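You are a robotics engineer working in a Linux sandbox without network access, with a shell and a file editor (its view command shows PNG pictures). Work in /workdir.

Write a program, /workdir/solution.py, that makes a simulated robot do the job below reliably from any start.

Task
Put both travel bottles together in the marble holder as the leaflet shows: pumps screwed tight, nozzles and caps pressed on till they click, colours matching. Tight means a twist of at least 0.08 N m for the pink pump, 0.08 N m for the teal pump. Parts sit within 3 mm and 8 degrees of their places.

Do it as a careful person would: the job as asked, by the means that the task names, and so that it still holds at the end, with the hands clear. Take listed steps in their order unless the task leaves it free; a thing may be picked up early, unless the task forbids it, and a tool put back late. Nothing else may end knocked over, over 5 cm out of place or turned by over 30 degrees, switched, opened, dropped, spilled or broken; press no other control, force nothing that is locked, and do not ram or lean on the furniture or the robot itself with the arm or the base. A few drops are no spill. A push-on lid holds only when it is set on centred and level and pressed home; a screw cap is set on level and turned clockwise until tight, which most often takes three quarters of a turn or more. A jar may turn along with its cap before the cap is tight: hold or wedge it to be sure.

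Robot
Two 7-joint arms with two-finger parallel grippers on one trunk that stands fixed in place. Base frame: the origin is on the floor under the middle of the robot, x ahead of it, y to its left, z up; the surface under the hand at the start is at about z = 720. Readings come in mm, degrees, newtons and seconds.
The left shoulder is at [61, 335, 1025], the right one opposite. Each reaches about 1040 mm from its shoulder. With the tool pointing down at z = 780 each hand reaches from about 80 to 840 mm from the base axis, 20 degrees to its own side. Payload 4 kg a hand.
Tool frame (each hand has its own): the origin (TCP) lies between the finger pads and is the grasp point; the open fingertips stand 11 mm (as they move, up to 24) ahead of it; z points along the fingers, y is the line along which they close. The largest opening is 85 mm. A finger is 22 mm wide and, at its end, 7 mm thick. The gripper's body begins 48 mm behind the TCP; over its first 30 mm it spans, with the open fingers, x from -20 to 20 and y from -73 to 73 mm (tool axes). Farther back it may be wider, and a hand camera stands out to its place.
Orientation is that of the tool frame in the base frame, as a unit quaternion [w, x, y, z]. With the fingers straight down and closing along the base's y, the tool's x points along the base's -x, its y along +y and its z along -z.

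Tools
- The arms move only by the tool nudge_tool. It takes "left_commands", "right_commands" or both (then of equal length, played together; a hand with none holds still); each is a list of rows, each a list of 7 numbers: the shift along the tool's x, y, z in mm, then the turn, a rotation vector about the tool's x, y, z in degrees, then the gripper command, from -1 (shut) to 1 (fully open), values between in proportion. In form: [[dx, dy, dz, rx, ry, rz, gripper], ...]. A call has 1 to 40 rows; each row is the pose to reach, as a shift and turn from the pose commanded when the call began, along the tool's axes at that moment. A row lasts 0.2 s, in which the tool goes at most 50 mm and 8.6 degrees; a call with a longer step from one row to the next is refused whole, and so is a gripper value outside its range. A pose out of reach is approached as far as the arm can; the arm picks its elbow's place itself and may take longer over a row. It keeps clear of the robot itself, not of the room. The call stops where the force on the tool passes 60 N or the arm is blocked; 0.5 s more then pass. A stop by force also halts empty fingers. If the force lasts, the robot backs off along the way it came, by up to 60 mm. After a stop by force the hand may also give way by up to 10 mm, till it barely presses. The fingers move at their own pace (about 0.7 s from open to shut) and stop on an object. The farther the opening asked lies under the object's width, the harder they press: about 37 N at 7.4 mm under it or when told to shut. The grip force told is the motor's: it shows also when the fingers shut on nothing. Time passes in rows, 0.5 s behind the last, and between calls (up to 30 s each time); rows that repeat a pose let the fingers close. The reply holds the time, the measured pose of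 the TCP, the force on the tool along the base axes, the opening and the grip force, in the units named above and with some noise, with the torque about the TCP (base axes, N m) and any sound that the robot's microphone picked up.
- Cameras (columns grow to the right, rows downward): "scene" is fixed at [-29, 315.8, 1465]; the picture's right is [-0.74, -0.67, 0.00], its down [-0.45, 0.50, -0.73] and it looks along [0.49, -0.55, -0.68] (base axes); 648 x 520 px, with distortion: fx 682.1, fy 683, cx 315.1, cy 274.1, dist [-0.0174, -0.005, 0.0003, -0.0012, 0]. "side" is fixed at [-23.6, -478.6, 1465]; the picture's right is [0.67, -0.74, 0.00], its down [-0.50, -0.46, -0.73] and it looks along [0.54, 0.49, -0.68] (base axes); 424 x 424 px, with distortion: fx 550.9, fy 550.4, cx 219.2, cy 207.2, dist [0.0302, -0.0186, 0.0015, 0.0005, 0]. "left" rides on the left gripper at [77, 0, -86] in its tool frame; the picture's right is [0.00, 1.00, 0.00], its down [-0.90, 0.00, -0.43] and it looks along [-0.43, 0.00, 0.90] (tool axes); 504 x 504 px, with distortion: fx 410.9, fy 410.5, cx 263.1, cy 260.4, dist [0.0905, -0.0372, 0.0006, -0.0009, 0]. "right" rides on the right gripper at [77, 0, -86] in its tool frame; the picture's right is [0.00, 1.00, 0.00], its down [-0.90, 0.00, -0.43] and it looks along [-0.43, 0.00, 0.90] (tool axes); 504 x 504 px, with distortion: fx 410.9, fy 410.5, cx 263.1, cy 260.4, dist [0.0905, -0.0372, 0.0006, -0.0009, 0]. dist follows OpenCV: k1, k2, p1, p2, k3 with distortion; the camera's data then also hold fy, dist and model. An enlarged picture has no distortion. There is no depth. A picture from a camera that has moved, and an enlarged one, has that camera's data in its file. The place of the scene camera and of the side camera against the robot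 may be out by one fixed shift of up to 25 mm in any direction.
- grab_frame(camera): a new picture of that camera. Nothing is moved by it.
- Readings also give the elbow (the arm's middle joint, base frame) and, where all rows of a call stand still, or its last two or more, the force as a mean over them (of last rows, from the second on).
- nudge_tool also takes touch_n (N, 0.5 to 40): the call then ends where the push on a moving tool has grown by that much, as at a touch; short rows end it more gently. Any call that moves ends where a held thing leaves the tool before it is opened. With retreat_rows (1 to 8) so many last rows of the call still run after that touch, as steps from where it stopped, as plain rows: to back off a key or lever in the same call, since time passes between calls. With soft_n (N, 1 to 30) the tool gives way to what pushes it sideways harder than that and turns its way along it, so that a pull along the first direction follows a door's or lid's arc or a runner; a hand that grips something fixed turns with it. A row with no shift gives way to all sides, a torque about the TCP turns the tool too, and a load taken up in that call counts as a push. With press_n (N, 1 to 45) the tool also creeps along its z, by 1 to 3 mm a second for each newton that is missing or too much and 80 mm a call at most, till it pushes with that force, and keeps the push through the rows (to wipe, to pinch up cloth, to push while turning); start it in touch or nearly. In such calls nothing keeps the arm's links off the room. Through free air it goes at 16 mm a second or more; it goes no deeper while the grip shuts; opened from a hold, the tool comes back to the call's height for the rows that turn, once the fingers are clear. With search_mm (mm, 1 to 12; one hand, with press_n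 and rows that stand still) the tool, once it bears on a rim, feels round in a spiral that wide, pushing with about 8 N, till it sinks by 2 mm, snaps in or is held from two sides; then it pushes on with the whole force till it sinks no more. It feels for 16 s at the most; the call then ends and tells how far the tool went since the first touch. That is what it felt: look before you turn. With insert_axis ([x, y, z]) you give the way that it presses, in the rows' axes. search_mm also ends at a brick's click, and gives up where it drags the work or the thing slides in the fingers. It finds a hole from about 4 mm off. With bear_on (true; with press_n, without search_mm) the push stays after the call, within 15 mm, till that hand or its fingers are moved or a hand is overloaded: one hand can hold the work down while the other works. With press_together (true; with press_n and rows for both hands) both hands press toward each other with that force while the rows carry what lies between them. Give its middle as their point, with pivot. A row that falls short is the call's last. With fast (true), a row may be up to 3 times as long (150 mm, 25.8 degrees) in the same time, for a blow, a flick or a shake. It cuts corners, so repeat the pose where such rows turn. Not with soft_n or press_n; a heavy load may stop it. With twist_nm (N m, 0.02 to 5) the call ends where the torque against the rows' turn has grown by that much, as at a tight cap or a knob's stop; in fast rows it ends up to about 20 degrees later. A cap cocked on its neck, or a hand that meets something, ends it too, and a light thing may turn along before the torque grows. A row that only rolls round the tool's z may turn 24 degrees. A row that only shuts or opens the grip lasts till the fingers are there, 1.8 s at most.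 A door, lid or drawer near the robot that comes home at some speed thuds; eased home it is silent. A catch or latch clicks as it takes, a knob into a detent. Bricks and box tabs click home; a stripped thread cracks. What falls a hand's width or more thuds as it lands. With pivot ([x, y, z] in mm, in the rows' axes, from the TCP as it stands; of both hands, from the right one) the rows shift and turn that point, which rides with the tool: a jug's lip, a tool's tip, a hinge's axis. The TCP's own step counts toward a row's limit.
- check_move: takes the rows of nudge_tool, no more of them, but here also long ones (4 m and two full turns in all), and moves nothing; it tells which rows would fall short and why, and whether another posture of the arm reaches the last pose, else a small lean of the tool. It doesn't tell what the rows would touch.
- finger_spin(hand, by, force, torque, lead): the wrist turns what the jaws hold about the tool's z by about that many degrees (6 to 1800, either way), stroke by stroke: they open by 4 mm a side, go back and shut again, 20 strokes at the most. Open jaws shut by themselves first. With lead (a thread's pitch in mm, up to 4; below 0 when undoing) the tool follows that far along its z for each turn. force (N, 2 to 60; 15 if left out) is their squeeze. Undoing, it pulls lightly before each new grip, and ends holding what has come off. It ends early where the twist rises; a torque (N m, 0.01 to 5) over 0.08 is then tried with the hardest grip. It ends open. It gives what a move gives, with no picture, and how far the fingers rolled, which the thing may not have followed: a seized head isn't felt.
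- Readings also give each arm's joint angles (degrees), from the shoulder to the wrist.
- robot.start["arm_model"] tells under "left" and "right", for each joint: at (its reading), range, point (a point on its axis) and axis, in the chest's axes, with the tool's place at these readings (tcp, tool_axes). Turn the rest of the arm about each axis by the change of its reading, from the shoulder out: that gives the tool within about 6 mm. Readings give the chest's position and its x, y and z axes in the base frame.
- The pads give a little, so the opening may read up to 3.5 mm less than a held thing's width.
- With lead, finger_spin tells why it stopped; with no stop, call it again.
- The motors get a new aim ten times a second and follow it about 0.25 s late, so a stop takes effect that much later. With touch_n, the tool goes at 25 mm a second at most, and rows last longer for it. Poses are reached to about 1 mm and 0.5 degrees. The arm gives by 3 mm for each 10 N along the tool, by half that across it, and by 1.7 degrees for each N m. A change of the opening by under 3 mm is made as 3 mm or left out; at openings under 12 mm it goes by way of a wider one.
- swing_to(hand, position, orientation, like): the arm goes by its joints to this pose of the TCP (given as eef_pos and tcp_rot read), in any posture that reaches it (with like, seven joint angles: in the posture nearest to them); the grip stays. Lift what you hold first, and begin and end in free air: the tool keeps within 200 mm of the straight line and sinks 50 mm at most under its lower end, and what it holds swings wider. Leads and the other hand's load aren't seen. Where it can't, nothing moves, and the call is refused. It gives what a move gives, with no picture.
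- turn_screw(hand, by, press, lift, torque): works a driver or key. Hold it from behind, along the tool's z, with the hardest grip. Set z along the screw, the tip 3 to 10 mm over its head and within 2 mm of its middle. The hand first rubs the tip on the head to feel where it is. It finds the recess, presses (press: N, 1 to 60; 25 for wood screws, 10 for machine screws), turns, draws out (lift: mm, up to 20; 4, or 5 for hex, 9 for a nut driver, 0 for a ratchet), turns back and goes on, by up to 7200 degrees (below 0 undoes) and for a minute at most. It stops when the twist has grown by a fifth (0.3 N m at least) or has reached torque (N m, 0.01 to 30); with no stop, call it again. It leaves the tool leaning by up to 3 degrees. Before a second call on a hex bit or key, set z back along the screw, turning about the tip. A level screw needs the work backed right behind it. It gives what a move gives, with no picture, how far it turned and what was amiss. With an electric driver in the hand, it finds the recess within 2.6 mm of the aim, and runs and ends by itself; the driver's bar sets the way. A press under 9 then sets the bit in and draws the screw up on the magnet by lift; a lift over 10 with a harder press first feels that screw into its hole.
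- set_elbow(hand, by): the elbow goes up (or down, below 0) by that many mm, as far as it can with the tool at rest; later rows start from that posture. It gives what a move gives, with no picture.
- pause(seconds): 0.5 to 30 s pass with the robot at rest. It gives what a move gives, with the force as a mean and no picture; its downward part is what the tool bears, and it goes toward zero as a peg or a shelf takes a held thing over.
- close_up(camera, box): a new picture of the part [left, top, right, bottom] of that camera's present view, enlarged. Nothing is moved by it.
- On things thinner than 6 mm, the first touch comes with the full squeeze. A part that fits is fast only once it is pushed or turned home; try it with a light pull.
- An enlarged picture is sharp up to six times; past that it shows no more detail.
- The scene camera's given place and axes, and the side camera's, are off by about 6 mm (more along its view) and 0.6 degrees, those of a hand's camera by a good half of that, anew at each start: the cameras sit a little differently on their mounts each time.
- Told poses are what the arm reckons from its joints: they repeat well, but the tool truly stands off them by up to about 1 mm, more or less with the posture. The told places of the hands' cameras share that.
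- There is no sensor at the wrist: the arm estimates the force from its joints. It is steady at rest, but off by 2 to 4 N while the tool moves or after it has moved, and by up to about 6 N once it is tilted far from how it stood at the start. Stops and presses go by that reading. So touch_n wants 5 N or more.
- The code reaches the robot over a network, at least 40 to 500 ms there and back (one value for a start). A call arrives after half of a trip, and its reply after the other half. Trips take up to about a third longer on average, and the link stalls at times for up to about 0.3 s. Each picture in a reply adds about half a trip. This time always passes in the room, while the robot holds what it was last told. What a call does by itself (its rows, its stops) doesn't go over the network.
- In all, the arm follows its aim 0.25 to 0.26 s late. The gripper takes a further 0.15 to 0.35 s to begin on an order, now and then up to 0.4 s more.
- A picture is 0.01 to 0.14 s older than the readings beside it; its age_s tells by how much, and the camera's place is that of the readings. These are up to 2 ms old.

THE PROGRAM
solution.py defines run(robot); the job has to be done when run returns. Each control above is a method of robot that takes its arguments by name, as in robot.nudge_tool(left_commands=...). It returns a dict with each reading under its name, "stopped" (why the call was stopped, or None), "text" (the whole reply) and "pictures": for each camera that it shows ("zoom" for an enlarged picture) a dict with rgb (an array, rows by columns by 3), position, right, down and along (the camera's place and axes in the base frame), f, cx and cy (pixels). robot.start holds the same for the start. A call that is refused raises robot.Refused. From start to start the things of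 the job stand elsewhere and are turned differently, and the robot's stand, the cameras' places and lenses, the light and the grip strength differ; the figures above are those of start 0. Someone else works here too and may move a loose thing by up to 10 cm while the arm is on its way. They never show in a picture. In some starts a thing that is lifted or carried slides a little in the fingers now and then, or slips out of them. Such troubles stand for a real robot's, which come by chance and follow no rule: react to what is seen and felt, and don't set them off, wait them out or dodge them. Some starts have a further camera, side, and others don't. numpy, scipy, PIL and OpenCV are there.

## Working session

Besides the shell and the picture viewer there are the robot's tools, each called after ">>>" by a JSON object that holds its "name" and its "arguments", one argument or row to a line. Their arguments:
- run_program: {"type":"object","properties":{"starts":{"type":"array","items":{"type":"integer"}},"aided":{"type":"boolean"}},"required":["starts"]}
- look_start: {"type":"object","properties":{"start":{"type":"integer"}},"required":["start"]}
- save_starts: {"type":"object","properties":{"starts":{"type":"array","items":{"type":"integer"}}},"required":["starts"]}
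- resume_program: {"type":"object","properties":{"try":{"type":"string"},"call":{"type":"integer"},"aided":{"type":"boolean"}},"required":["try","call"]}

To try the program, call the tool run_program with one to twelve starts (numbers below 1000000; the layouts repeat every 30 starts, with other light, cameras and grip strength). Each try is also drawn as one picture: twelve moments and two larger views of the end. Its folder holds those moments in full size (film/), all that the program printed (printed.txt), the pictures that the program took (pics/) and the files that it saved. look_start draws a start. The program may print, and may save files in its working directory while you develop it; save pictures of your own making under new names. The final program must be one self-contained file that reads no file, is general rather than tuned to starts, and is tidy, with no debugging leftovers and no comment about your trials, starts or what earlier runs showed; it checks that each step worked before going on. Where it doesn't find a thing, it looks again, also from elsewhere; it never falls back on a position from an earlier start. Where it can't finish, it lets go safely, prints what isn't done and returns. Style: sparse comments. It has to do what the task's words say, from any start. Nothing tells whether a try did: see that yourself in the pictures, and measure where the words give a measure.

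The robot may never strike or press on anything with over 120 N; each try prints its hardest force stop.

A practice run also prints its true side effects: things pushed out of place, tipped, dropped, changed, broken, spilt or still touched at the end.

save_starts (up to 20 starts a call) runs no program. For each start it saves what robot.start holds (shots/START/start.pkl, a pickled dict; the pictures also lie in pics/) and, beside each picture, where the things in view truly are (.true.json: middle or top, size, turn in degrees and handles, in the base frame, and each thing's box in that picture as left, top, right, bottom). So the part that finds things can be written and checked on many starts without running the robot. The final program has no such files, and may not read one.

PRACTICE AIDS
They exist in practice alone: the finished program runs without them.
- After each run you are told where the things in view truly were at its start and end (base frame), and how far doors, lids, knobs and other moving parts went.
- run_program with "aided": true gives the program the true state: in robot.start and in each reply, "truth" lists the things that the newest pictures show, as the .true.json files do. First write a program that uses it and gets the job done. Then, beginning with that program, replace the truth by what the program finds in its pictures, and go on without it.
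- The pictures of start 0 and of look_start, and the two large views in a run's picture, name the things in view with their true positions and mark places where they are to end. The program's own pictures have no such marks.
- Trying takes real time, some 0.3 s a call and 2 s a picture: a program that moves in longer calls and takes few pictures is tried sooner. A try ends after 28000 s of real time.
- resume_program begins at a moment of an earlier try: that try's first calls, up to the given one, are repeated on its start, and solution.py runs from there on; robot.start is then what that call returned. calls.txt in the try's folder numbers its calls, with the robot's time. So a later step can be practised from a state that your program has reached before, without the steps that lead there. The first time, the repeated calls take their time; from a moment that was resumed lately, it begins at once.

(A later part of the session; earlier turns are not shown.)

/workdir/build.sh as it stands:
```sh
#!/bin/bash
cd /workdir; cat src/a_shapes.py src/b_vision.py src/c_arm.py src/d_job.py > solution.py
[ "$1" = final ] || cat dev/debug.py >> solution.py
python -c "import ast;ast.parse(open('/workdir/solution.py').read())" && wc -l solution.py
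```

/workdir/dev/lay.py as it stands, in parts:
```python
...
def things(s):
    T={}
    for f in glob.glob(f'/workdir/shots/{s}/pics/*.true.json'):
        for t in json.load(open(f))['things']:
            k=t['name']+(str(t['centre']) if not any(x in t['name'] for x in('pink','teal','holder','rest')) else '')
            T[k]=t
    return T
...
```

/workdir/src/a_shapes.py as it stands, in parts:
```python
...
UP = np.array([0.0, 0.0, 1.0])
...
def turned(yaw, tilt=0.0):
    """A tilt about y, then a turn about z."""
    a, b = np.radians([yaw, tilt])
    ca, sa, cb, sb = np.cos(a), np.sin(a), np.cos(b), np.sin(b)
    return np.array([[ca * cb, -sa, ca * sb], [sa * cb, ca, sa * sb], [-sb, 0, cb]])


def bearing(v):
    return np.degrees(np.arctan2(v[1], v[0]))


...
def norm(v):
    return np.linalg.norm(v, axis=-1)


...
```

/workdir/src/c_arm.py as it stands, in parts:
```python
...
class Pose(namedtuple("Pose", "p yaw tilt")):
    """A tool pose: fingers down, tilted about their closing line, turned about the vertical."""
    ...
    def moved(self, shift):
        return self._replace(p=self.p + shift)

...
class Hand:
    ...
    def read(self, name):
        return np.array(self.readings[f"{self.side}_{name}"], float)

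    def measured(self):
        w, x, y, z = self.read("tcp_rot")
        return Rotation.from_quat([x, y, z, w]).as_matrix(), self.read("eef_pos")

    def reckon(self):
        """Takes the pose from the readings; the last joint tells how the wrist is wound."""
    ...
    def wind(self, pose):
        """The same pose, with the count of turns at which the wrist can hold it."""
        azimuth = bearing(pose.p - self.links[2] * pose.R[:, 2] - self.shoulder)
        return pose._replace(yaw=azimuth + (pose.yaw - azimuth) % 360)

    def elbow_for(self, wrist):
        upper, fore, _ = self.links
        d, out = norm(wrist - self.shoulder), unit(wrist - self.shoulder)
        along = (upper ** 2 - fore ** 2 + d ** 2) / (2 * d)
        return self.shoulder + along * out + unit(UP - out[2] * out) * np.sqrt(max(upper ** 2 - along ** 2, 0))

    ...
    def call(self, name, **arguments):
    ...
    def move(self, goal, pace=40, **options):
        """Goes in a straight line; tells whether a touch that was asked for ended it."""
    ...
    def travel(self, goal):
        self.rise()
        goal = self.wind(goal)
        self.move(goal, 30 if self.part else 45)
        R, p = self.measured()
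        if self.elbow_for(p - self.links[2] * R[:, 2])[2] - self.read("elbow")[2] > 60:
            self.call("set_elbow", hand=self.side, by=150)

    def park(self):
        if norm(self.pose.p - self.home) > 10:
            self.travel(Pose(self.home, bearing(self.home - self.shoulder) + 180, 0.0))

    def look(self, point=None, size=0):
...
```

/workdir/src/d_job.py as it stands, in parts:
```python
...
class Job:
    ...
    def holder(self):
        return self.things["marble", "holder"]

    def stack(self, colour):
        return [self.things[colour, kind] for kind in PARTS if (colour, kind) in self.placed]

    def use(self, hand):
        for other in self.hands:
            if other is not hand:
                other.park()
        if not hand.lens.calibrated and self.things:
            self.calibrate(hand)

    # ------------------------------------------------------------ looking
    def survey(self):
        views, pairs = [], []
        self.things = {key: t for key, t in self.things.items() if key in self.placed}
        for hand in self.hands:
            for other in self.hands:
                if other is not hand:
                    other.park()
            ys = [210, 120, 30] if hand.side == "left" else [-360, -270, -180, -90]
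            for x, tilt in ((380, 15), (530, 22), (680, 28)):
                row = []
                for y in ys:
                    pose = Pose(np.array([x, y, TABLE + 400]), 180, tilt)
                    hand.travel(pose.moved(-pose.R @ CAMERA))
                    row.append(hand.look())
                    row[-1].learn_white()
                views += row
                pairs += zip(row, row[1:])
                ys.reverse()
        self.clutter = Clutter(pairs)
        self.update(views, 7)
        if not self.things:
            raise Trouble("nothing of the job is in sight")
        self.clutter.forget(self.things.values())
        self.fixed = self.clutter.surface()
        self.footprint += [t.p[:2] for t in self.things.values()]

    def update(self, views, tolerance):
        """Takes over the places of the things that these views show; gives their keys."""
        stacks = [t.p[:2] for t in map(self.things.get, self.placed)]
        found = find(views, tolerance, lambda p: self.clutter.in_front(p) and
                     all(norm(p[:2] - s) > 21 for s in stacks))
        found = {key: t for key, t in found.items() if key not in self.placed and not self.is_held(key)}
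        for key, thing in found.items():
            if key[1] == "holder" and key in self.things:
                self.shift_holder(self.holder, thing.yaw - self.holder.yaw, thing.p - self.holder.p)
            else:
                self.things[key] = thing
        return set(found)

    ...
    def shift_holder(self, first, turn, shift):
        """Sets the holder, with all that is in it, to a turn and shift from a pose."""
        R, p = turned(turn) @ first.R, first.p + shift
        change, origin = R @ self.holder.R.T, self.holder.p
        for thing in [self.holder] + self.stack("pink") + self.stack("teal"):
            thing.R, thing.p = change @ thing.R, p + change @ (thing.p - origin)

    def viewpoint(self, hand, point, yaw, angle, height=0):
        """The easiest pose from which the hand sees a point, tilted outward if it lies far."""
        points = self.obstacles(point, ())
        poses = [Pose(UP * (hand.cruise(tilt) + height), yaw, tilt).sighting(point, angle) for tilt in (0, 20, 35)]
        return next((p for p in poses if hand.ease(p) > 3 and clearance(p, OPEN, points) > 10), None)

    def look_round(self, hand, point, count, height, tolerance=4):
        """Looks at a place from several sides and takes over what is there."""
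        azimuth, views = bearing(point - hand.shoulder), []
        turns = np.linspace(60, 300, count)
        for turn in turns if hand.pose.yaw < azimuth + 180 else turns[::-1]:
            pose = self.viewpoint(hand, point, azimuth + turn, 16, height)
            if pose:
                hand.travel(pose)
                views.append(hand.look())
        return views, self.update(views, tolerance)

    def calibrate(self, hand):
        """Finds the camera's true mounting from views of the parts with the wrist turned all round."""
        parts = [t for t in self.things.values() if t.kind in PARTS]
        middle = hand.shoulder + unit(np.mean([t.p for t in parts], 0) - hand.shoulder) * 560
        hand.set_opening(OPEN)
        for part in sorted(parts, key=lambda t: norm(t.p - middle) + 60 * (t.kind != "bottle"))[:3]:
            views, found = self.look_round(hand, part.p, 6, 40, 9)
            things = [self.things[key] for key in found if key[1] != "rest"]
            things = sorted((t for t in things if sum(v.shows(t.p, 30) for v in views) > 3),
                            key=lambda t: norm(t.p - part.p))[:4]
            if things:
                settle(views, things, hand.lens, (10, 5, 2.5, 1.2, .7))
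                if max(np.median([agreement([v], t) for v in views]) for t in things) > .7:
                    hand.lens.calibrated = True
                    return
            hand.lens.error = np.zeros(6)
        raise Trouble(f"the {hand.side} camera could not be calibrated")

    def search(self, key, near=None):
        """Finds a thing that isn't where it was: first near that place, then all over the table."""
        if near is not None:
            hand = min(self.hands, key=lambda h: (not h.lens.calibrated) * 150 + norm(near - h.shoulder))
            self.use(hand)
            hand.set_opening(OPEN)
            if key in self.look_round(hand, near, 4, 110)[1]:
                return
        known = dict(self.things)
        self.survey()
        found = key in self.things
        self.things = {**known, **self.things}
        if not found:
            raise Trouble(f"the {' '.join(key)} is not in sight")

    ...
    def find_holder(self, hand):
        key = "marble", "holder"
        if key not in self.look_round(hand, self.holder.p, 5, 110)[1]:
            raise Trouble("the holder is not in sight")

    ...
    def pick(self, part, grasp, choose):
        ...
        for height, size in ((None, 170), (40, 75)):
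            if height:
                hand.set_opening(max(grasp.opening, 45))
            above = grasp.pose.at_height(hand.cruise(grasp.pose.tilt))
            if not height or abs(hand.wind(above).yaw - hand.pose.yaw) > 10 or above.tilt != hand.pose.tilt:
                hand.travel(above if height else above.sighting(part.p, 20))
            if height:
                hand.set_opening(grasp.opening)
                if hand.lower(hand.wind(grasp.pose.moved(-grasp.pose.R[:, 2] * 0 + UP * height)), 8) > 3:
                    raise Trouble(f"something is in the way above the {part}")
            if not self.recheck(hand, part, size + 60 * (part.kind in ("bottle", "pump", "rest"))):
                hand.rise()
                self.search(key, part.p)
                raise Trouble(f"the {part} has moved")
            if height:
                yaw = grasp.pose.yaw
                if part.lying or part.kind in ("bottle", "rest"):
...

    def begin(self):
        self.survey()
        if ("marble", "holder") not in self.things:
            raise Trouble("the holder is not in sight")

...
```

```bash
cd /workdir && grep -v " pic$" runs/015_start3/log.txt | cut -c1-230 | head -130; ls runs; cat dev/lay.py
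```

```text
survey
 . #1  r  5.0 [417.6, -375.0, 1035.6] F [-1.3, 3.5, -0.1] Mz 0.0 w 85.2 J [-37, 11, -35, 98, 7, 73, 75] 
 . #2  r  9.9 [299.5, -479.2, 1080.4] F [0.0, 1.8, 0.2] Mz -0.14 w 85.2 J [-49, -3, -16, 103, -1, 80, 3] 
 . #3  l  14.3 [419.4, 197.0, 1020.5] F [0.4, -1.9, 1.3] Mz 0.1 w 85.2 J [-11, 13, -31, 99, 0, 67, 71] 
 . #4  l  18.6 [328.1, 209.9, 1017.8] F [-0.6, -2.2, -1.0] Mz -0.01 w 85.2 J [-13, -11, -37, 121, 0, 54, -24] 
 . #6  l  20.3 [327.8, 119.6, 1017.7] F [-1.0, -1.6, 0.3] Mz 0.03 w 85.2 J [-7, 1, -55, 114, 14, 56, -55] 
 . #8  l  22.0 [328.0, 30.0, 1016.8] F [-0.6, -1.9, -2.0] Mz 0.0 w 85.2 J [13, 16, -56, 103, 31, 65, -80] 
 . #10  l  24.1 [491.0, 30.3, 1011.5] F [-1.2, -1.6, -0.3] Mz 0.19 w 85.2 J [11, 28, -48, 91, 44, 63, -73] 
 . #12  l  25.7 [490.3, 120.2, 1012.1] F [-2.1, -1.7, -1.1] Mz 0.0 w 85.2 J [-6, 20, -52, 101, 39, 55, -62] 
 . #14  l  27.4 [490.9, 210.6, 1011.0] F [-0.9, -0.6, 0.1] Mz 0.01 w 85.2 J [-24, 14, -54, 108, 30, 47, -45] 
 . #16  l  29.4 [652.5, 209.8, 1007.4] F [-0.2, -3.5, -1.3] Mz 0.08 w 85.2 J [-14, 32, -46, 88, 45, 49, -47] 
 . #18  l  31.1 [652.5, 119.4, 1007.8] F [-2.0, -2.0, 0.2] Mz 0.05 w 85.2 J [0, 35, -43, 81, 48, 55, -56] 
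 . #20  l  32.7 [652.1, 30.1, 1008.3] F [-0.4, -1.9, 1.0] Mz -0.02 w 85.2 J [14, 40, -40, 71, 50, 61, -61] 
 . #22  l  37.6 [300.1, 480.6, 1079.3] F [-1.4, -2.3, -2.2] Mz 0.0 w 85.2 J [-57, -3, -23, 103, -1, 80, 4] 
 . #23  r  39.8 [328.2, -359.6, 1016.7] F [-1.6, -1.6, 0.5] Mz 0.13 w 85.2 J [-41, -15, -23, 125, -12, 55, 23] 
 . #25  r  41.4 [328.3, -269.9, 1016.6] F [-1.0, 0.2, 0.2] Mz 0.16 w 85.2 J [-40, -18, -41, 124, -13, 55, 5] 
 . #27  r  43.1 [328.0, -179.9, 1017.0] F [-1.6, 0.8, 0.4] Mz -0.01 w 85.2 J [-45, -18, -62, 119, -14, 55, -12] 
 . #29  r  44.7 [328.7, -89.8, 1017.2] F [-1.3, 1.2, -0.3] Mz 0.03 w 85.2 J [-60, -22, -87, 110, -17, 58, -22] 
 . #31  r  46.8 [490.9, -90.7, 1011.3] F [-0.6, 0.4, 0.7] Mz -0.03 w 85.2 J [-97, -30, -107, 98, -28, 52, -4] 
 . #33  r  48.4 [490.7, -180.5, 1011.3] F [-1.0, 0.9, 0.3] Mz -0.04 w 85.2 J [-102, -22, -106, 106, -25, 47, 5] 
 . #35  r  50.1 [491.0, -270.1, 1011.3] F [-1.0, 0.1, 0.0] Mz 0.0 w 85.2 J [-112, -16, -105, 110, -24, 45, 17] 
 . #37  r  51.8 [491.2, -360.4, 1011.5] F [-1.1, 1.3, -0.1] Mz -0.02 w 85.2 J [-130, -14, -110, 111, -27, 46, 34] 
 . #39  r  53.8 [653.1, -359.3, 1007.2] F [-2.0, 0.2, 0.1] Mz 0.02 w 85.2 J [-151, -32, -123, 91, -47, 50, 42] 
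 . #41  r  55.5 [652.3, -269.5, 1007.7] F [-1.8, -1.2, 1.2] Mz 0.11 w 85.2 J [-138, -33, -121, 90, -43, 48, 29] 
 . #43  r  57.1 [652.2, -179.9, 1008.0] F [-2.2, -1.7, 1.3] Mz 0.06 w 85.2 J [-128, -37, -118, 86, -41, 50, 17] 
 . #45  r  58.8 [652.0, -89.6, 1008.1] F [-2.4, -0.2, -0.4] Mz 0.11 w 85.2 J [-121, -42, -116, 78, -40, 54, 4] 
 update [V,V,V,V,V,V,V,V,V,V,V,V,V,V,V,V,V,V,V,V,V] 7
  -> [[marble,holder],[teal,bottle],[teal,pump],[pink,bottle],[teal,cap],[pink,pump],[teal,nozzle],[pink,cap],[wood,rest],[pink,nozzle]] 
 ->  <marble holder [493.5, 122.8, 747.2] y178 l0.0> <teal pump [326.5, -130.0, 733.4] y-120 l90.0> <pink nozzle [532.4, -193.6, 727.5] y0 l0.0> <teal cap [341.4, 166.8, 733.2] y0 l0.0> <pink cap [400.2, 215.8, 733.3] y0 l0.0> <pi
mount [pink,bottle]
 calibrate right
  . #47  r  69.5 [417.7, 26.5, 904.6] F [-2.4, 0.7, 0.2] Mz 0.04 w 85.2 J [-100, -54, -104, 85, -53, 82, -77] 
  . #48 set_elbow r {'by': 150} 72.5 [416.8, 26.4, 905.0] F [-0.6, 0.7, -1.0] Mz 0.03 w 85.2 J [-133, -34, -172, 87, -5, 60, -113] {'right hand out of reach, approached as far as the arm can': 'row 1'}
  . #50  r  75.3 [412.3, 22.4, 905.2] F [-0.6, 0.3, 0.5] Mz -0.05 w 85.2 J [-122, -35, -154, 87, -17, 62, -56] 
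  . #52  r  78.2 [412.2, 16.4, 905.8] F [-2.4, -0.1, 1.4] Mz 0.1 w 85.2 J [-120, -35, -150, 88, -19, 62, -6] 
  . #54  r  81.0 [416.1, 12.7, 905.2] F [0.3, 1.3, -0.5] Mz -0.02 w 85.2 J [-120, -35, -150, 88, -19, 61, 43] 
  . #56  r  83.9 [422.6, 12.9, 905.7] F [-1.0, 1.5, 0.4] Mz -0.01 w 85.2 J [-121, -36, -151, 88, -19, 62, 92] 
  . #58  r  86.7 [425.9, 17.4, 906.1] F [-1.2, 0.8, -0.4] Mz 0.05 w 85.2 J [-122, -36, -151, 86, -19, 63, 139] 
  update [V,V,V,V,V,V] 9
   -> [[teal,cap],[teal,pump],[wood,rest],[pink,bottle],[pink,pump]] 
  ->  [-0.2, 4.0, 2.4][ 0.12  0.18 -0.47] | agree pbot:0.83 pbot:0.78 pbot:0.69 pbot:0.82 pbot:0.78 pbot:0.88 ppum:0.73 ppum:0.68 ppum:0.74 ppum:1.00 ppum:1.00 ppum:1.00
 pick <pink bottle [419.8, 25.7, 749.0] y68 l0.0> G(115,right,P([419.8, 25.7, 782.3],338,0),48) 
  . #60  r  88.6 [423.0, 25.1, 866.0] F [-1.5, 0.9, 2.1] Mz 0.02 w 85.2 J [-120, -40, -150, 88, -22, 58, 135] 
  recheck right <pink bottle [419.8, 25.7, 749.0] y68 l0.0> 230
   -> True <pink bottle [419.5, 25.8, 749.0] y68 l0.0> | agree pbot:0.90 pnoz:0.00 ppum:1.00 wres:0.68 tbot:0.33 tnoz:1.00
  . #62  r  90.2 [423.2, 24.8, 865.8] F [-1.4, 0.4, 1.9] Mz 0.01 w 48.4 J [-120, -40, -150, 88, -22, 58, 135] 
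  . #63  r {'touch_n': 8} 93.5 [419.6, 25.7, 822.3] F [-1.1, 0.6, 0.5] Mz 0.13 w 48.4 J [-121, -43, -152, 91, -24, 52, 136] 
  recheck right <pink bottle [419.5, 25.8, 749.0] y68 l0.0> 135
   -> True <pink bottle [419.9, 25.9, 749.0] y68 l0.0> | agree pbot:0.90 ppum:0.82
  . #65  r  94.6 [419.7, 25.7, 816.8] F [-1.6, 0.9, 1.0] Mz 0.1 w 48.4 J [-121, -44, -152, 92, -24, 51, 136] 
  . #66  r {'touch_n': 8} 97.4 [419.8, 26.0, 781.6] F [-1.7, -0.4, 0.8] Mz 0.05 w 48.4 J [-122, -47, -153, 93, -27, 47, 138] 
  . #67  r  98.9 [419.8, 26.1, 781.9] F [-1.8, -0.4, 1.1] Mz 0.04 w 33.2 J [-122, -47, -153, 93, -27, 47, 138] 
  ->  Grip([-0.1, -0.0, 32.9],0.0)
 set_on right
  . #68  r  101.3 [420.1, 25.8, 903.5] F [-2.8, 0.8, -0.6] Mz -0.06 w 33.2 J [-119, -37, -149, 86, -20, 63, 133] 
  . #69  r  103.6 [523.4, 121.8, 904.0] F [-1.1, -0.3, -1.1] Mz 0.01 w 33.2 J [-128, -55, -153, 47, -22, 82, 146] 
  check_grip right V
   ->  Grip([-1.3, 0.1, 34.9],0.7) | agree pbot:0.78
  check_holder [V] pink
   -> False <marble holder [493.5, 122.8, 747.2] y0 l0.0>[] | agree mhol:0.00
  find_holder right
   . #71  r  105.9 [470.0, 129.1, 1016.1] F [-0.5, 0.5, 0.4] Mz 0.0 w 33.2 J [-124, -48, -150, 42, -22, 94, 130] 
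   . #73  r  109.2 [486.7, 146.2, 1015.8] F [-1.7, 1.0, 0.5] Mz 0.01 w 33.2 J [-125, -53, -142, 32, -30, 100, 70] 
   . #75  r  112.6 [445.9, 73.0, 1018.1] F [-2.2, 0.8, 0.8] Mz -0.07 w 33.2 J [-101, -30, -124, 87, -36, 59, 31] 
   . #77  r  116.1 [517.0, 116.9, 1015.8] F [-1.2, -0.1, 0.8] Mz 0.03 w 33.2 J [-125, -57, -120, 31, -48, 105, -41] 
   . #79  r  119.3 [500.2, 99.1, 1016.3] F [-0.5, 0.8, -1.3] Mz -0.02 w 33.2 J [-119, -55, -112, 42, -51, 103, -95] 
   update [V,V,V,V,V] 4
    -> [[pink,pump],[pink,cap],[marble,holder],[teal,cap],[teal,nozzle]] 
  . #81  r  123.4 [467.2, 129.3, 906.0] F [-0.2, 1.2, 0.7] Mz 0.04 w 33.2 J [-113, -57, -125, 57, -44, 85, -23] 
  check_grip right V
   ->  Grip([-1.9, -0.0, 38.3],-0.8) | agree pbot:0.69
  check_holder [V] pink
   -> False <marble holder [494.1, 129.3, 747.2] y0 l0.0>[] | agree mhol:0.00
  find_holder right
   . #83  r  124.5 [465.9, 129.4, 910.1] F [-0.2, 0.3, -0.7] Mz -0.06 w 33.2 J [-113, -56, -125, 57, -44, 85, -23] 
   . #84  r  128.2 [501.5, 105.0, 1019.6] F [-1.6, -1.0, -1.3] Mz 0.01 w 33.2 J [-120, -55, -113, 40, -51, 103, -96] 
   . #86  r  131.5 [519.5, 123.9, 1019.3] F [-0.8, 1.5, 0.9] Mz 0.08 w 33.2 J [-126, -58, -120, 26, -50, 107, -44] 
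   . #88  r  134.9 [446.7, 78.4, 1021.7] F [-0.8, 1.8, -1.2] Mz -0.07 w 33.2 J [-101, -32, -122, 85, -37, 61, 31] 
   . #90  r  138.3 [486.7, 153.7, 1019.6] F [-1.5, 0.4, -0.6] Mz 0.03 w 33.2 J [-125, -55, -141, 27, -32, 103, 70] 
   . #92  r  141.6 [468.9, 134.8, 1019.4] F [-0.7, 0.5, -0.1] Mz 0.01 w 33.2 J [-123, -48, -147, 41, -24, 95, 131] 
   update [V,V,V,V,V] 4
    -> [[pink,cap],[pink,pump],[marble,holder],[teal,cap],[teal,nozzle]] 
  . #94  r  145.6 [494.0, 98.2, 909.1] F [-1.2, -0.4, 0.4] Mz 0.08 w 33.2 J [-119, -53, -134, 60, -36, 80, 68] 
  check_grip right V
   ->  Grip([-1.7, -0.0, 42.3],-0.6) | agree pbot:0.67
  check_holder [V] pink
   -> False <marble holder [494.2, 129.3, 747.2] y0 l0.0>[] | agree mhol:0.00
  find_holder right
   . #96  r  146.7 [494.0, 98.2, 914.0] F [-1.4, 0.0, -1.5] Mz -0.04 w 33.2 J [-119, -52, -134, 59, -36, 80, 68] 
   . #97  r  150.4 [468.1, 135.5, 1023.8] F [-1.8, 0.4, 0.0] Mz 0.03 w 33.2 J [-123, -49, -147, 39, -24, 97, 130] 
   . #99  r  153.7 [486.3, 155.0, 1023.4] F [-1.5, -0.3, -0.1] Mz 0.01 w 33.2 J [-125, -55, -140, 26, -33, 104, 69] 
   . #101  r  157.1 [446.3, 78.5, 1025.2] F [-1.0, 0.6, 0.6] Mz 0.05 w 33.2 J [-101, -31, -122, 85, -37, 61, 30] 
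   . #103  r  160.6 [520.3, 122.8, 1023.5] F [-1.0, 1.3, -0.3] Mz 0.07 w 33.2 J [-126, -58, -120, 26, -50, 107, -44] 
   . #105  r  163.8 [502.2, 103.3, 1023.6] F [-1.1, 0.7, 0.1] Mz -0.03 w 33.2 J [-120, -55, -113, 39, -51, 104, -96] 
   update [V,V,V,V,V] 4
    -> [[pink,cap],[pink,pump],[marble,holder],[teal,cap],[teal,nozzle]] 
  . #107  r  167.9 [465.0, 129.5, 913.0] F [0.0, -0.8, -0.3] Mz 0.13 w 33.2 J [-112, -56, -124, 58, -44, 84, -23] 
  check_grip right V
   ->  Grip([-1.6, 0.2, 45.8],-0.9) | agree pbot:0.66
  check_holder [V] pink
   -> False <marble holder [494.1, 129.4, 747.2] y0 l0.0>[] | agree mhol:0.00
  find_holder right
   . #109  r  169.0 [464.0, 129.2, 916.7] F [-0.5, -0.9, -1.7] Mz 0.08 w 33.2 J [-112, -56, -124, 58, -44, 84, -23] 
   . #110  r  172.7 [501.8, 102.4, 1027.0] F [0.6, 0.0, -0.3] Mz -0.04 w 33.2 J [-120, -55, -113, 38, -51, 105, -97] 
   . #112  r  176.2 [426.3, 145.5, 1028.9] F [-2.2, -0.1, -0.4] Mz 0.06 w 33.2 J [-92, -50, -109, 60, -33, 82, -46] 
   . #113 set_elbow r {'by': 150} 178.7 [426.0, 145.7, 1028.8] F [-0.4, 0.4, -1.0] Mz 0.01 w 33.2 J [-112, -38, -163, 60, 9, 76, -70] {'right hand out of reach, approached as far as the arm can': 'row 1'}
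   . #115  r  182.0 [445.6, 78.2, 1028.4] F [-1.4, 0.2, -1.0] Mz -0.08 w 33.2 J [-115, -24, -148, 85, -19, 55, 17] 
   . #117  r  185.2 [514.1, 62.6, 1028.1] F [-2.9, 1.8, 0.1] Mz -0.06 w 33.2 J [-137, -40, -148, 60, -40, 86, 92] 
   . #119  r  188.7 [466.9, 136.4, 1026.8] F [-0.7, 0.7, 1.4] Mz -0.01 w 33.2 J [-124, -48, -148, 39, -23, 97, 130] 
   update [V,V,V,V,V] 4
    -> [[pink,cap],[marble,holder],[teal,cap],[teal,bottle],[pink,pump],[teal,nozzle]] 
  !! the pink bottle would not go into its place
recover
 put_down right False
  . #121  r  191.2 [423.6, 124.9, 916.8] F [-1.0, -0.1, 0.7] Mz 0.05 w 33.2 J [-117, -46, -150, 65, -22, 75, 145] 
  . #122  r  193.1 [424.2, 125.0, 829.7] F [-0.6, -0.2, -0.2] Mz 0.07 w 33.2 J [-117, -52, -151, 72, -26, 64, 148] 
  . #123  r {'touch_n': 6} 194.8 [424.7, 125.5, 821.6] F [-1.7, 0.9, 1.0] Mz 0.04 w 33.2 J [-117, -52, -151, 72, -26, 63, 149] {'stopped': 'stopped in row 5 (right hand): the force on the tool changed by as much as was asked; the 
  . #124  r  196.1 [424.7, 125.5, 821.5] F [-1.5, 1.1, 0.7] Mz 0.04 w 44.0 J [-117, -52, -151, 72, -26, 63, 149] 
  . #125  r  197.7 [424.7, 125.1, 846.6] F [-1.8, 0.0, -1.2] Mz -0.01 w 44.0 J [-117, -50, -150, 71, -26, 66, 148] 
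  . #126  r  198.8 [423.8, 125.5, 865.8] F [-1.8, 0.6, -0.1] Mz 0.03 w 44.0 J [-116, -49, -149, 69, -25, 68, 148] 
mount [pink,bottle]
 pick <pink bottle [425.6, 125.6, 749.0] y-0 l0.0> G(127,right,P([425.6, 125.6, 782.3],-0,0),48) 
  . #127  r  199.8 [428.5, 124.9, 866.1] F [-1.5, -0.6, -0.3] Mz -0.01 w 44.0 J [-116, -49, -149, 70, -25, 67, 148] 
  recheck right <pink bottle [425.6, 125.6, 749.0] y-0 l0.0> 230
   -> False <pink bottle [425.6, 125.6, 749.0] y-0 l0.0> | agree pbot:0.11
  search [pink,bottle] [425.6, 125.6, 749.0]
   . #129  r  201.5 [429.0, 125.1, 865.6] F [-1.3, 0.1, 0.6] Mz 0.02 w 85.2 J [-116, -49, -149, 70, -25, 67, 148] 
   . #130  r  203.2 [413.3, 127.6, 975.7] F [-0.4, 1.1, 1.8] Mz -0.02 w 85.2 J [-114, -43, -145, 61, -23, 82, 136] 
   . #132  r  207.3 [425.6, 138.6, 975.2] F [-2.1, 0.6, -0.3] Mz 0.04 w 85.2 J [-110, -49, -130, 56, -35, 88, 61] 
   . #134  r  211.3 [437.9, 128.0, 975.5] F [-2.1, 1.4, 0.9] Mz 0.04 w 85.2 J [-108, -53, -115, 56, -46, 93, -12] 
003_start0
004_start3
005_start3
006_start3
007_start3
008_start3
009_start3
010_start3
011_start3
012_start3
013_start3
014_start0
014_start15
014_start19
014_start20
014_start22
014_start24
014_start29
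014_start4
014_start5
014_start8
015_start3
import json,glob,numpy as np,cv2
def things(s):
    T={}
    for f in glob.glob(f'/workdir/shots/{s}/pics/*.true.json'):
        for t in json.load(open(f))['things']:
            k=t['name']+(str(t['centre']) if not any(x in t['name'] for x in('pink','teal','holder','rest')) else '')
            T[k]=t
    return T
if __name__=='__main__':
  W=np.full((5*330,6*330,3),255,np.uint8)
  for s in range(30):
    im=np.full((330,330,3),235,np.uint8); k=0.42
    P=lambda x,y:(int(165-(y+40)*k),int(330-(x-170)*k))
    for t in things(s).values():
        n=t['name'];c=np.array(t['centre'][:2]);a=np.radians(t['yaw']);u=np.array([np.cos(a),np.sin(a)]);v=np.array([-u[1],u[0]])
        col=(180,105,255) if 'pink' in n else (150,150,0) if 'teal' in n else (0,120,200) if 'rest' in n else (90,90,90)
        sx,sy=t['size'][:2]
        if t['tilt']>45:
            cv2.line(im,P(*(c-v*39)),P(*(c+v*39)),col,1); cv2.circle(im,P(*(c-v*18)),5,col,-1)
        elif any(x in n for x in('cap','nozzle','globe','led')): cv2.circle(im,P(*c),int(sx*k/2+.5),col,-1 if 'nozzle' in n or 'cap' in n else 1)
        else:
            cv2.polylines(im,[np.array([P(*(c+u*i*sx/2+v*j*sy/2)) for i,j in((1,1),(1,-1),(-1,-1),(-1,1))])],True,col,2 if 'bottle' in n else 1)
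    cv2.putText(im,str(s),(3,20),0,.7,(0,0,0),2); cv2.rectangle(im,(0,0),(329,329),(0,0,0),1)
    W[s//6*330:s//6*330+330,s%6*330:s%6*330+330]=im
  cv2.imwrite('/workdir/dev/a.png',W)
```

```bash
cd /workdir && python - <<'E'
import cv2,numpy as np,sys
sys.path.insert(0,'dev')
from lay import things
ims=[cv2.resize(cv2.imread(f'shots/{s}/pics/000_scene.png'),(648,520)) for s in (0,3,15,24)]
cv2.imwrite('dev/a.png',np.vstack([np.hstack(ims[:2]),np.hstack(ims[2:])]))
for s in (0,24):
    for k,t in things(s).items(): print(s,t['name'],t['centre'],t['size'],t['yaw'],t['tilt'])
E
```

```text
0 marble bottle holder [591.0, 23.0, 734.0] [144.0, 68.0, 28.0] 60.0 0
0 pink travel bottle [349.0, -102.0, 755.0] [34.0, 34.0, 70.0] -146.0 0
0 teal travel bottle [461.0, 9.0, 755.0] [34.0, 34.0, 70.0] 121.0 0
0 pink pump [502.0, -214.0, 734.0] [27.0, 27.0, 79.0] -45.0 90
0 pink nozzle [315.0, -163.0, 727.0] [16.0, 16.0, 15.0] -123.0 0
0 pink bottle cap [492.0, 148.0, 733.0] [27.0, 27.0, 27.0] -13.0 0
0 teal pump [537.0, -157.0, 734.0] [27.0, 27.0, 79.0] -19.0 90
0 teal nozzle [384.0, -34.0, 727.0] [16.0, 16.0, 15.0] -107.0 0
0 teal bottle cap [383.0, -200.0, 733.0] [27.0, 27.0, 27.0] -80.0 0
0 opal globe [433.0, -347.0, 741.0] [42.0, 42.0, 43.0] 180.0 0
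0 opal globe [506.0, -347.0, 741.0] [42.0, 42.0, 43.0] 180.0 0
0 led module [348.0, -400.0, 735.0] [16.0, 16.0, 30.0] 180.0 0
0 opal globe [579.0, -347.0, 741.0] [42.0, 42.0, 43.0] 180.0 0
0 pump rest [473.0, -152.0, 749.0] [48.0, 100.0, 58.0] -110.0 0
0 led module [348.0, -447.0, 735.0] [16.0, 16.0, 30.0] 180.0 0
0 led module [348.0, -494.0, 735.0] [16.0, 16.0, 30.0] 180.0 0
24 marble bottle holder [643.0, -207.0, 734.0] [144.0, 68.0, 28.0] 97.0 0
24 pink travel bottle [694.0, 139.0, 755.0] [34.0, 34.0, 70.0] 120.0 0
24 teal travel bottle [496.0, 87.0, 755.0] [34.0, 34.0, 70.0] -85.0 0
24 pink pump [498.0, -98.0, 734.0] [27.0, 27.0, 79.0] 18.0 90
24 pink nozzle [542.0, 24.0, 727.0] [16.0, 16.0, 15.0] 20.0 0
24 pink bottle cap [838.0, 14.0, 733.0] [27.0, 27.0, 27.0] 2.0 0
24 teal pump [613.0, -78.0, 734.0] [27.0, 27.0, 79.0] 47.0 90
24 teal nozzle [641.0, 36.0, 727.0] [16.0, 16.0, 15.0] 137.0 0
24 teal bottle cap [736.0, 98.0, 733.0] [27.0, 27.0, 27.0] -87.0 0
24 pump rest [748.0, -86.0, 749.0] [48.0, 100.0, 58.0] -45.0 0
24 opal globe [799.0, -257.0, 741.0] [42.0, 42.0, 43.0] -135.0 0
24 led module [776.0, -355.0, 735.0] [16.0, 16.0, 30.0] -135.0 0
24 opal globe [851.0, -206.0, 741.0] [42.0, 42.0, 43.0] -135.0 0
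24 led module [810.0, -388.0, 735.0] [16.0, 16.0, 30.0] -135.0 0
```

View /workdir/dev/a.png

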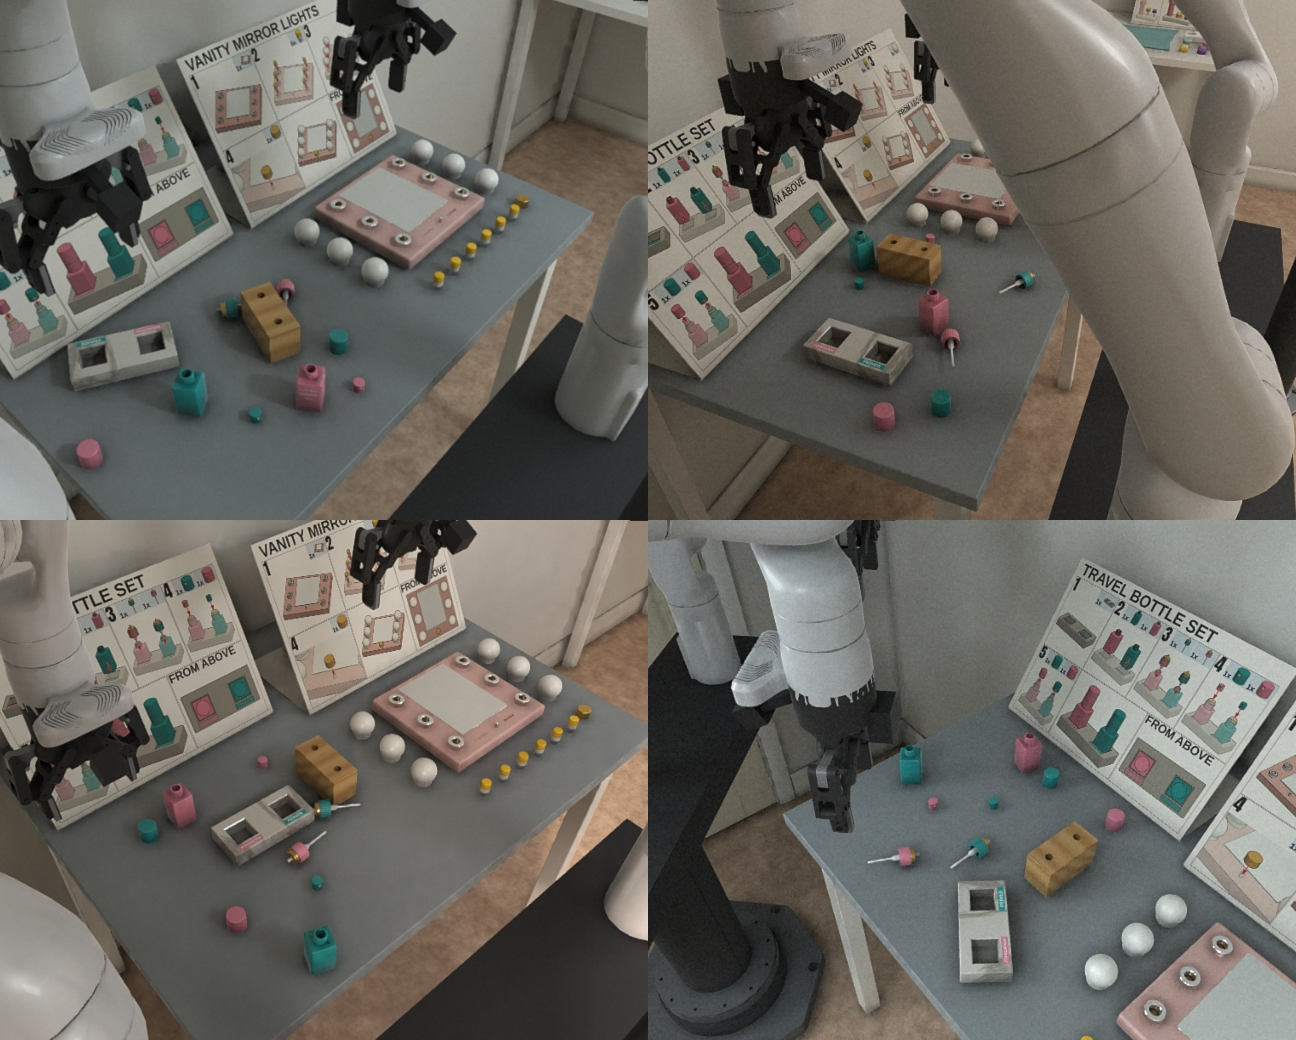

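```bash
cd /workdir && python - <<'E'
import re
p='src/d_job.py'; s=open(p).read()
s=s.replace('''        R, p = turned(turn) @ first.R, first.p + shift
        change, origin = R @ self.holder.R.T, self.holder.p
        for thing in [self.holder] + self.stack("pink") + self.stack("teal"):
            thing.R, thing.p = change @ thing.R, p + change @ (thing.p - origin)
''','''        change, origin = turned(first.yaw + turn - self.holder.yaw), self.holder.p
        for thing in [self.holder] + self.stack("pink") + self.stack("teal"):
            thing.R, thing.p = change @ thing.R, first.p + shift + change @ (thing.p - origin)
''')
s=s.replace('''                self.shift_holder(self.holder, thing.yaw - self.holder.yaw, thing.p - self.holder.p)
''','''                self.shift_holder(thing, 0, 0)
''')
s=s.replace('''            ys = [210, 120, 30] if hand.side == "left" else [-360, -270, -180, -90]
            for x, tilt in ((380, 15), (530, 22), (680, 28)):''','''            ys = [30, 120, 210] if hand.side == "left" else [-90, -180, -270, -360]
            for x, tilt in ((680, 28), (530, 22), (380, 15)):''')
s=s.replace('''        for other in self.hands:
            if other is not hand:
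                other.park()
        if not hand.lens.calibrated and self.things:
            self.calibrate(hand)
''','''        self.give_way(hand)
        if not hand.lens.calibrated:
            self.calibrate(hand)

    def give_way(self, hand):
        for other in self.hands:
            if other is not hand or other.twisted and not other.part:
                other.park()
''')
s=s.replace('''            for other in self.hands:
                if other is not hand:
                    other.park()
            ys =''','''            self.give_way(hand)
            ys =''')
s=s.replace('''        turns = np.linspace(60, 300, count)
        for turn in turns if hand.pose.yaw < azimuth + 180 else turns[::-1]:
            pose = self.viewpoint(hand, point, azimuth + turn, 16, height)
''','''        turns = np.linspace(60, 300, count)
        for i, turn in enumerate(turns if hand.pose.yaw < azimuth + 180 else turns[::-1]):
            pose = self.viewpoint(hand, point, azimuth + turn, *stations[i % len(stations)])
''')
s=s.replace("def look_round(self, hand, point, count, height, tolerance=4):","def look_round(self, hand, point, count, stations=((16, 110),), tolerance=4):")
s=s.replace("self.look_round(hand, part.p, 6, 40, 9)","self.look_round(hand, part.p, 6, ((10, 10), (28, 100), (28, 10), (10, 100)), 9)")
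s=s.replace("self.look_round(hand, near, 4, 110)","self.look_round(hand, near, 4)").replace("self.look_round(hand, self.holder.p, 5, 110)","self.look_round(hand, self.holder.p, 5)")
s=s.replace("grasp.pose.moved(-grasp.pose.R[:, 2] * 0 + UP * height)","grasp.pose.moved(UP * height)")
s=s.replace('''    def begin(self):
        self.survey()''','''    def begin(self):
        for hand in self.hands:
            hand.lift_elbow()
        self.survey()''')
open(p,'w').write(s)
p='src/c_arm.py'; s=open(p).read()
s=s.replace('''        goal = self.wind(goal)
        self.move(goal, 30 if self.part else 45)
        R, p = self.measured()
        if self.elbow_for(p - self.links[2] * R[:, 2])[2] - self.read("elbow")[2] > 60:
            self.call("set_elbow", hand=self.side, by=150)

    def park(self):
        if norm(self.pose.p - self.home) > 10:
            self.travel(Pose(self.home, bearing(self.home - self.shoulder) + 180, 0.0))
''','''        self.move(self.wind(goal), 30 if self.part else 45)
        self.lift_elbow()

    @property
    def twisted(self):
        return abs(self.read("joint angles")[2]) > 100

    def lift_elbow(self):
        _, lean, twist = self.read("joint angles")[:3]
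        if lean > 15 and abs(twist) > 45:
            self.call("set_elbow", hand=self.side, by=150)

    def park(self):
        azimuth = bearing(self.home - self.shoulder)
        if norm(self.pose.p - self.home) > 10:
            self.travel(Pose(self.home, azimuth + 180, 0.0))
        if self.twisted:
            self.call("swing_to", hand=self.side, position=self.home.tolist(),
                      orientation=self.read("tcp_rot").tolist(), like=[-abs(azimuth), 0, 0, 100, 0, 80, 0])
            self.reckon()
''')
open(p,'w').write(s)
E
./build.sh
```

```text
1457 solution.py
```

>>> {"name": "run_program", "arguments": {
  "starts": [3,6,7]
}}

```text
start 3: the program ran to its end; ended at 423 s after 252 calls; force stops 0; side effects: none; picture: runs/016_start3/film.png
truly, at the start (base frame, mm): marble bottle holder middle [493.0, 129.0, 734.0], turned 178.0 degrees; pink travel bottle middle [419.0, 25.0, 755.0], turned -21.0 degrees; teal travel bottle middle [606.0, -78.0, 755.0], turned -27.0 degrees; pink pump middle [371.0, 70.0, 734.0], turned -63.0 degrees; pink nozzle middle [527.0, -193.0, 727.0], turned -68.0 degrees; pink bottle cap middle [400.0, 222.0, 733.0], turned -135.0 degrees; teal pump middle [329.0, -115.0, 734.0], turned -119.0 degrees; teal nozzle middle [580.0, -20.0, 727.0], turned 69.0 degrees; teal bottle cap middle [342.0, 173.0, 733.0], turned 101.0 degrees; opal globe middle [506.0, -247.0, 741.0], turned -180.0 degrees; opal globe middle [579.0, -247.0, 741.0], turned -180.0 degrees; opal globe middle [433.0, -247.0, 741.0], turned -180.0 degrees; vanity mirror middle [508.0, -415.0, 738.0], turned -90.0 degrees; pump rest middle [518.0, -90.0, 749.0], turned -90.0 degrees; leaflet middle [767.0, -415.0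, 853.0], turned -90.0 degrees; leaflet middle [777.0, 48.0, 853.0], turned -88.0 degrees
truly, at the end (base frame, mm): marble bottle holder middle [493.0, 129.0, 734.0], turned 178.0 degrees; pink travel bottle middle [533.0, 127.0, 763.0], turned -1.0 degrees; teal travel bottle middle [500.0, 22.0, 755.0], turned -90.0 degrees; pink pump middle [371.0, 70.0, 734.0], turned -63.0 degrees; pink nozzle middle [527.0, -193.0, 727.0], turned -68.0 degrees; pink bottle cap middle [400.0, 222.0, 733.0], turned -135.0 degrees; teal pump middle [329.0, -115.0, 734.0], turned -119.0 degrees; teal nozzle middle [580.0, -20.0, 727.0], turned 69.0 degrees; teal bottle cap middle [342.0, 173.0, 733.0], turned 101.0 degrees; led module middle [348.0, -488.0, 735.0], turned -180.0 degrees; led module middle [348.0, -441.0, 735.0], turned -180.0 degrees; led module middle [348.0, -394.0, 735.0], turned -180.0 degrees; led module middle [348.0, -347.0, 735.0], turned -180.0 degrees; led module middle [348.0, -300.0, 735.0], turned -180.0 degrees; vanity mirror middle [508.0, -415.0, 738.0], turned -90.0 degrees; opal globe middle [433.0, -247.0, 741.0], turned -180.0 degrees
Retrying: the holder has moved
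Retrying: the holder has moved
Retrying: the holder has moved
Retrying: the holder has moved
Retrying: the holder has moved
Retrying: the teal bottle is not in the fingers as it should be
Retrying: the teal bottle is not in the fingers as it should be
Retrying: the teal bottle is not in the fingers as it should be
Retrying: the teal bottle is not in the fingers as it should be
Retrying: the teal bottle is not in the fingers as it should be
Not done: pink bottle, teal bottle, pink pump, teal pump, pink nozzle, teal nozzle, pink cap, teal cap

start 6: the program ran to its end; ended at 542 s after 258 calls; force stops 0; side effects: none; picture: runs/016_start6/film.png
truly, at the start (base frame, mm): marble bottle holder middle [580.0, 26.0, 734.0], turned -61.0 degrees; pink travel bottle middle [434.0, -60.0, 755.0], turned -151.0 degrees; teal travel bottle middle [524.0, -209.0, 755.0], turned -25.0 degrees; pink pump middle [494.0, 134.0, 734.0], turned 4.0 degrees; pink nozzle middle [675.0, 20.0, 727.0], turned -76.0 degrees; pink bottle cap middle [448.0, -209.0, 733.0], turned 117.0 degrees; teal pump middle [722.0, -134.0, 734.0], turned -44.0 degrees; teal nozzle middle [714.0, -215.0, 727.0], turned -31.0 degrees; teal bottle cap middle [584.0, 174.0, 733.0], turned -11.0 degrees; opal globe middle [533.0, -297.0, 741.0], turned -180.0 degrees; led module middle [448.0, -350.0, 735.0], turned -180.0 degrees; opal globe middle [606.0, -297.0, 741.0], turned -180.0 degrees; led module middle [448.0, -397.0, 735.0], turned -180.0 degrees; pump rest middle [618.0, -140.0, 749.0], turned -90.0 degrees; led module middle [448.0, -444.0, 735.0], turned -180.0 degrees; opal globe middle [679.0, -297.0, 741.0], turned -180.0 degrees
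truly, at the end (base frame, mm): marble bottle holder middle [583.0, 27.0, 734.0], turned -69.0 degrees; pink travel bottle middle [568.0, 64.0, 763.0], turned -159.0 degrees; teal travel bottle middle [597.0, -10.0, 762.0], turned -69.0 degrees; pink pump middle [494.0, 134.0, 734.0], turned 4.0 degrees; pink nozzle middle [675.0, 20.0, 727.0], turned -76.0 degrees; pink bottle cap middle [448.0, -209.0, 733.0], turned 117.0 degrees; teal pump middle [597.0, -10.0, 777.0], turned 84.0 degrees; teal nozzle middle [714.0, -215.0, 727.0], turned -31.0 degrees; teal bottle cap middle [584.0, 174.0, 733.0], turned -11.0 degrees; led module middle [448.0, -491.0, 735.0], turned -180.0 degrees; led module middle [448.0, -444.0, 735.0], turned -180.0 degrees; led module middle [448.0, -538.0, 735.0], turned -180.0 degrees; led module middle [448.0, -397.0, 735.0], turned -180.0 degrees; led module middle [448.0, -350.0, 735.0], turned -180.0 degrees; opal globe middle [533.0, -297.0, 741.0], turned -180.0 degrees
Retrying: the left hand did not get there: out of reach
Retrying: the left hand did not get there: out of reach
Retrying: the left hand did not get there: out of reach
Retrying: the fingers met something at the pink pump
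Retrying: the left hand did not get there: out of reach
Retrying: the teal pump is not in sight
Retrying: there is no way to take the teal pump
Retrying: there is no way to take the teal pump
Retrying: there is no way to take the teal pump
Retrying: there is no way to take the teal pump
Not done: pink pump, teal pump, pink nozzle, teal nozzle, pink cap, teal cap

start 7: the program ran to its end; ended at 946 s after 563 calls; force stops 0; side effects: none; picture: runs/016_start7/film.png
truly, at the start (base frame, mm): marble bottle holder middle [523.0, 62.0, 734.0], turned 142.0 degrees; pink travel bottle middle [387.0, 10.0, 755.0], turned 175.0 degrees; teal travel bottle middle [328.0, -101.0, 755.0], turned 162.0 degrees; pink pump middle [401.0, 106.0, 734.0], turned 65.0 degrees; pink nozzle middle [411.0, 188.0, 727.0], turned 42.0 degrees; pink bottle cap middle [398.0, 235.0, 733.0], turned -135.0 degrees; teal pump middle [481.0, 206.0, 734.0], turned -6.0 degrees; teal nozzle middle [594.0, -166.0, 727.0], turned -35.0 degrees; teal bottle cap middle [588.0, 251.0, 733.0], turned -42.0 degrees; pump rest middle [518.0, -90.0, 749.0], turned -90.0 degrees; opal globe middle [433.0, -247.0, 741.0], turned 180.0 degrees; opal globe middle [506.0, -247.0, 741.0], turned 180.0 degrees; opal globe middle [579.0, -247.0, 741.0], turned 180.0 degrees; leaflet middle [755.0, 28.0, 853.0], turned -92.0 degrees; led module middle [348.0, -300.0, 735.0], turned 180.0 degrees; led module middle [348.0, -347.0, 735.0], turned 180.0 degrees
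truly, at the end (base frame, mm): marble bottle holder middle [523.0, 62.0, 734.0], turned 142.0 degrees; pink travel bottle middle [555.0, 38.0, 762.0], turned 142.0 degrees; teal travel bottle middle [491.0, 87.0, 763.0], turned 142.0 degrees; pink pump middle [555.0, 38.0, 785.0], turned -143.0 degrees; pink nozzle middle [411.0, 188.0, 727.0], turned 42.0 degrees; pink bottle cap middle [398.0, 235.0, 733.0], turned -135.0 degrees; teal pump middle [509.0, 188.0, 733.0], turned -31.0 degrees; teal nozzle middle [594.0, -166.0, 727.0], turned -35.0 degrees; teal bottle cap middle [588.0, 251.0, 733.0], turned -42.0 degrees; led module middle [348.0, -488.0, 735.0], turned 180.0 degrees; led module middle [348.0, -441.0, 735.0], turned 180.0 degrees; led module middle [348.0, -394.0, 735.0], turned 180.0 degrees; led module middle [348.0, -347.0, 735.0], turned 180.0 degrees; led module middle [348.0, -300.0, 735.0], turned 180.0 degrees; vanity mirror middle [508.0, -415.0, 738.0], turned -90.0 degrees; opal globe middle [433.0, -247.0, 741.0], turned 180.0 degrees
Retrying: the right hand did not get there: stopped in row 6 (right hand): the held thing left the tool; the commanded pose is now the measured one
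Retrying: the right hand did not get there: stopped in row 6 (right hand): the held thing left the tool; the commanded pose is now the measured one
Retrying: the pink pump is not in sight
Retrying: the pink pump is not in sight
Retrying: the pink pump is not in sight
Retrying: the pink pump is not in sight
Retrying: the pink pump is not in sight
Retrying: the left hand did not get there: out of reach
Retrying: the left hand did not get there: out of reach
Retrying: the left hand did not get there: stopped in row 6 (left hand): the held thing left the tool; the commanded pose is now the measured one
Retrying: the left hand did not get there: out of reach
Retrying: the left hand did not get there: out of reach
Not done: pink pump, teal pump, pink nozzle, teal nozzle, pink cap, teal cap
```

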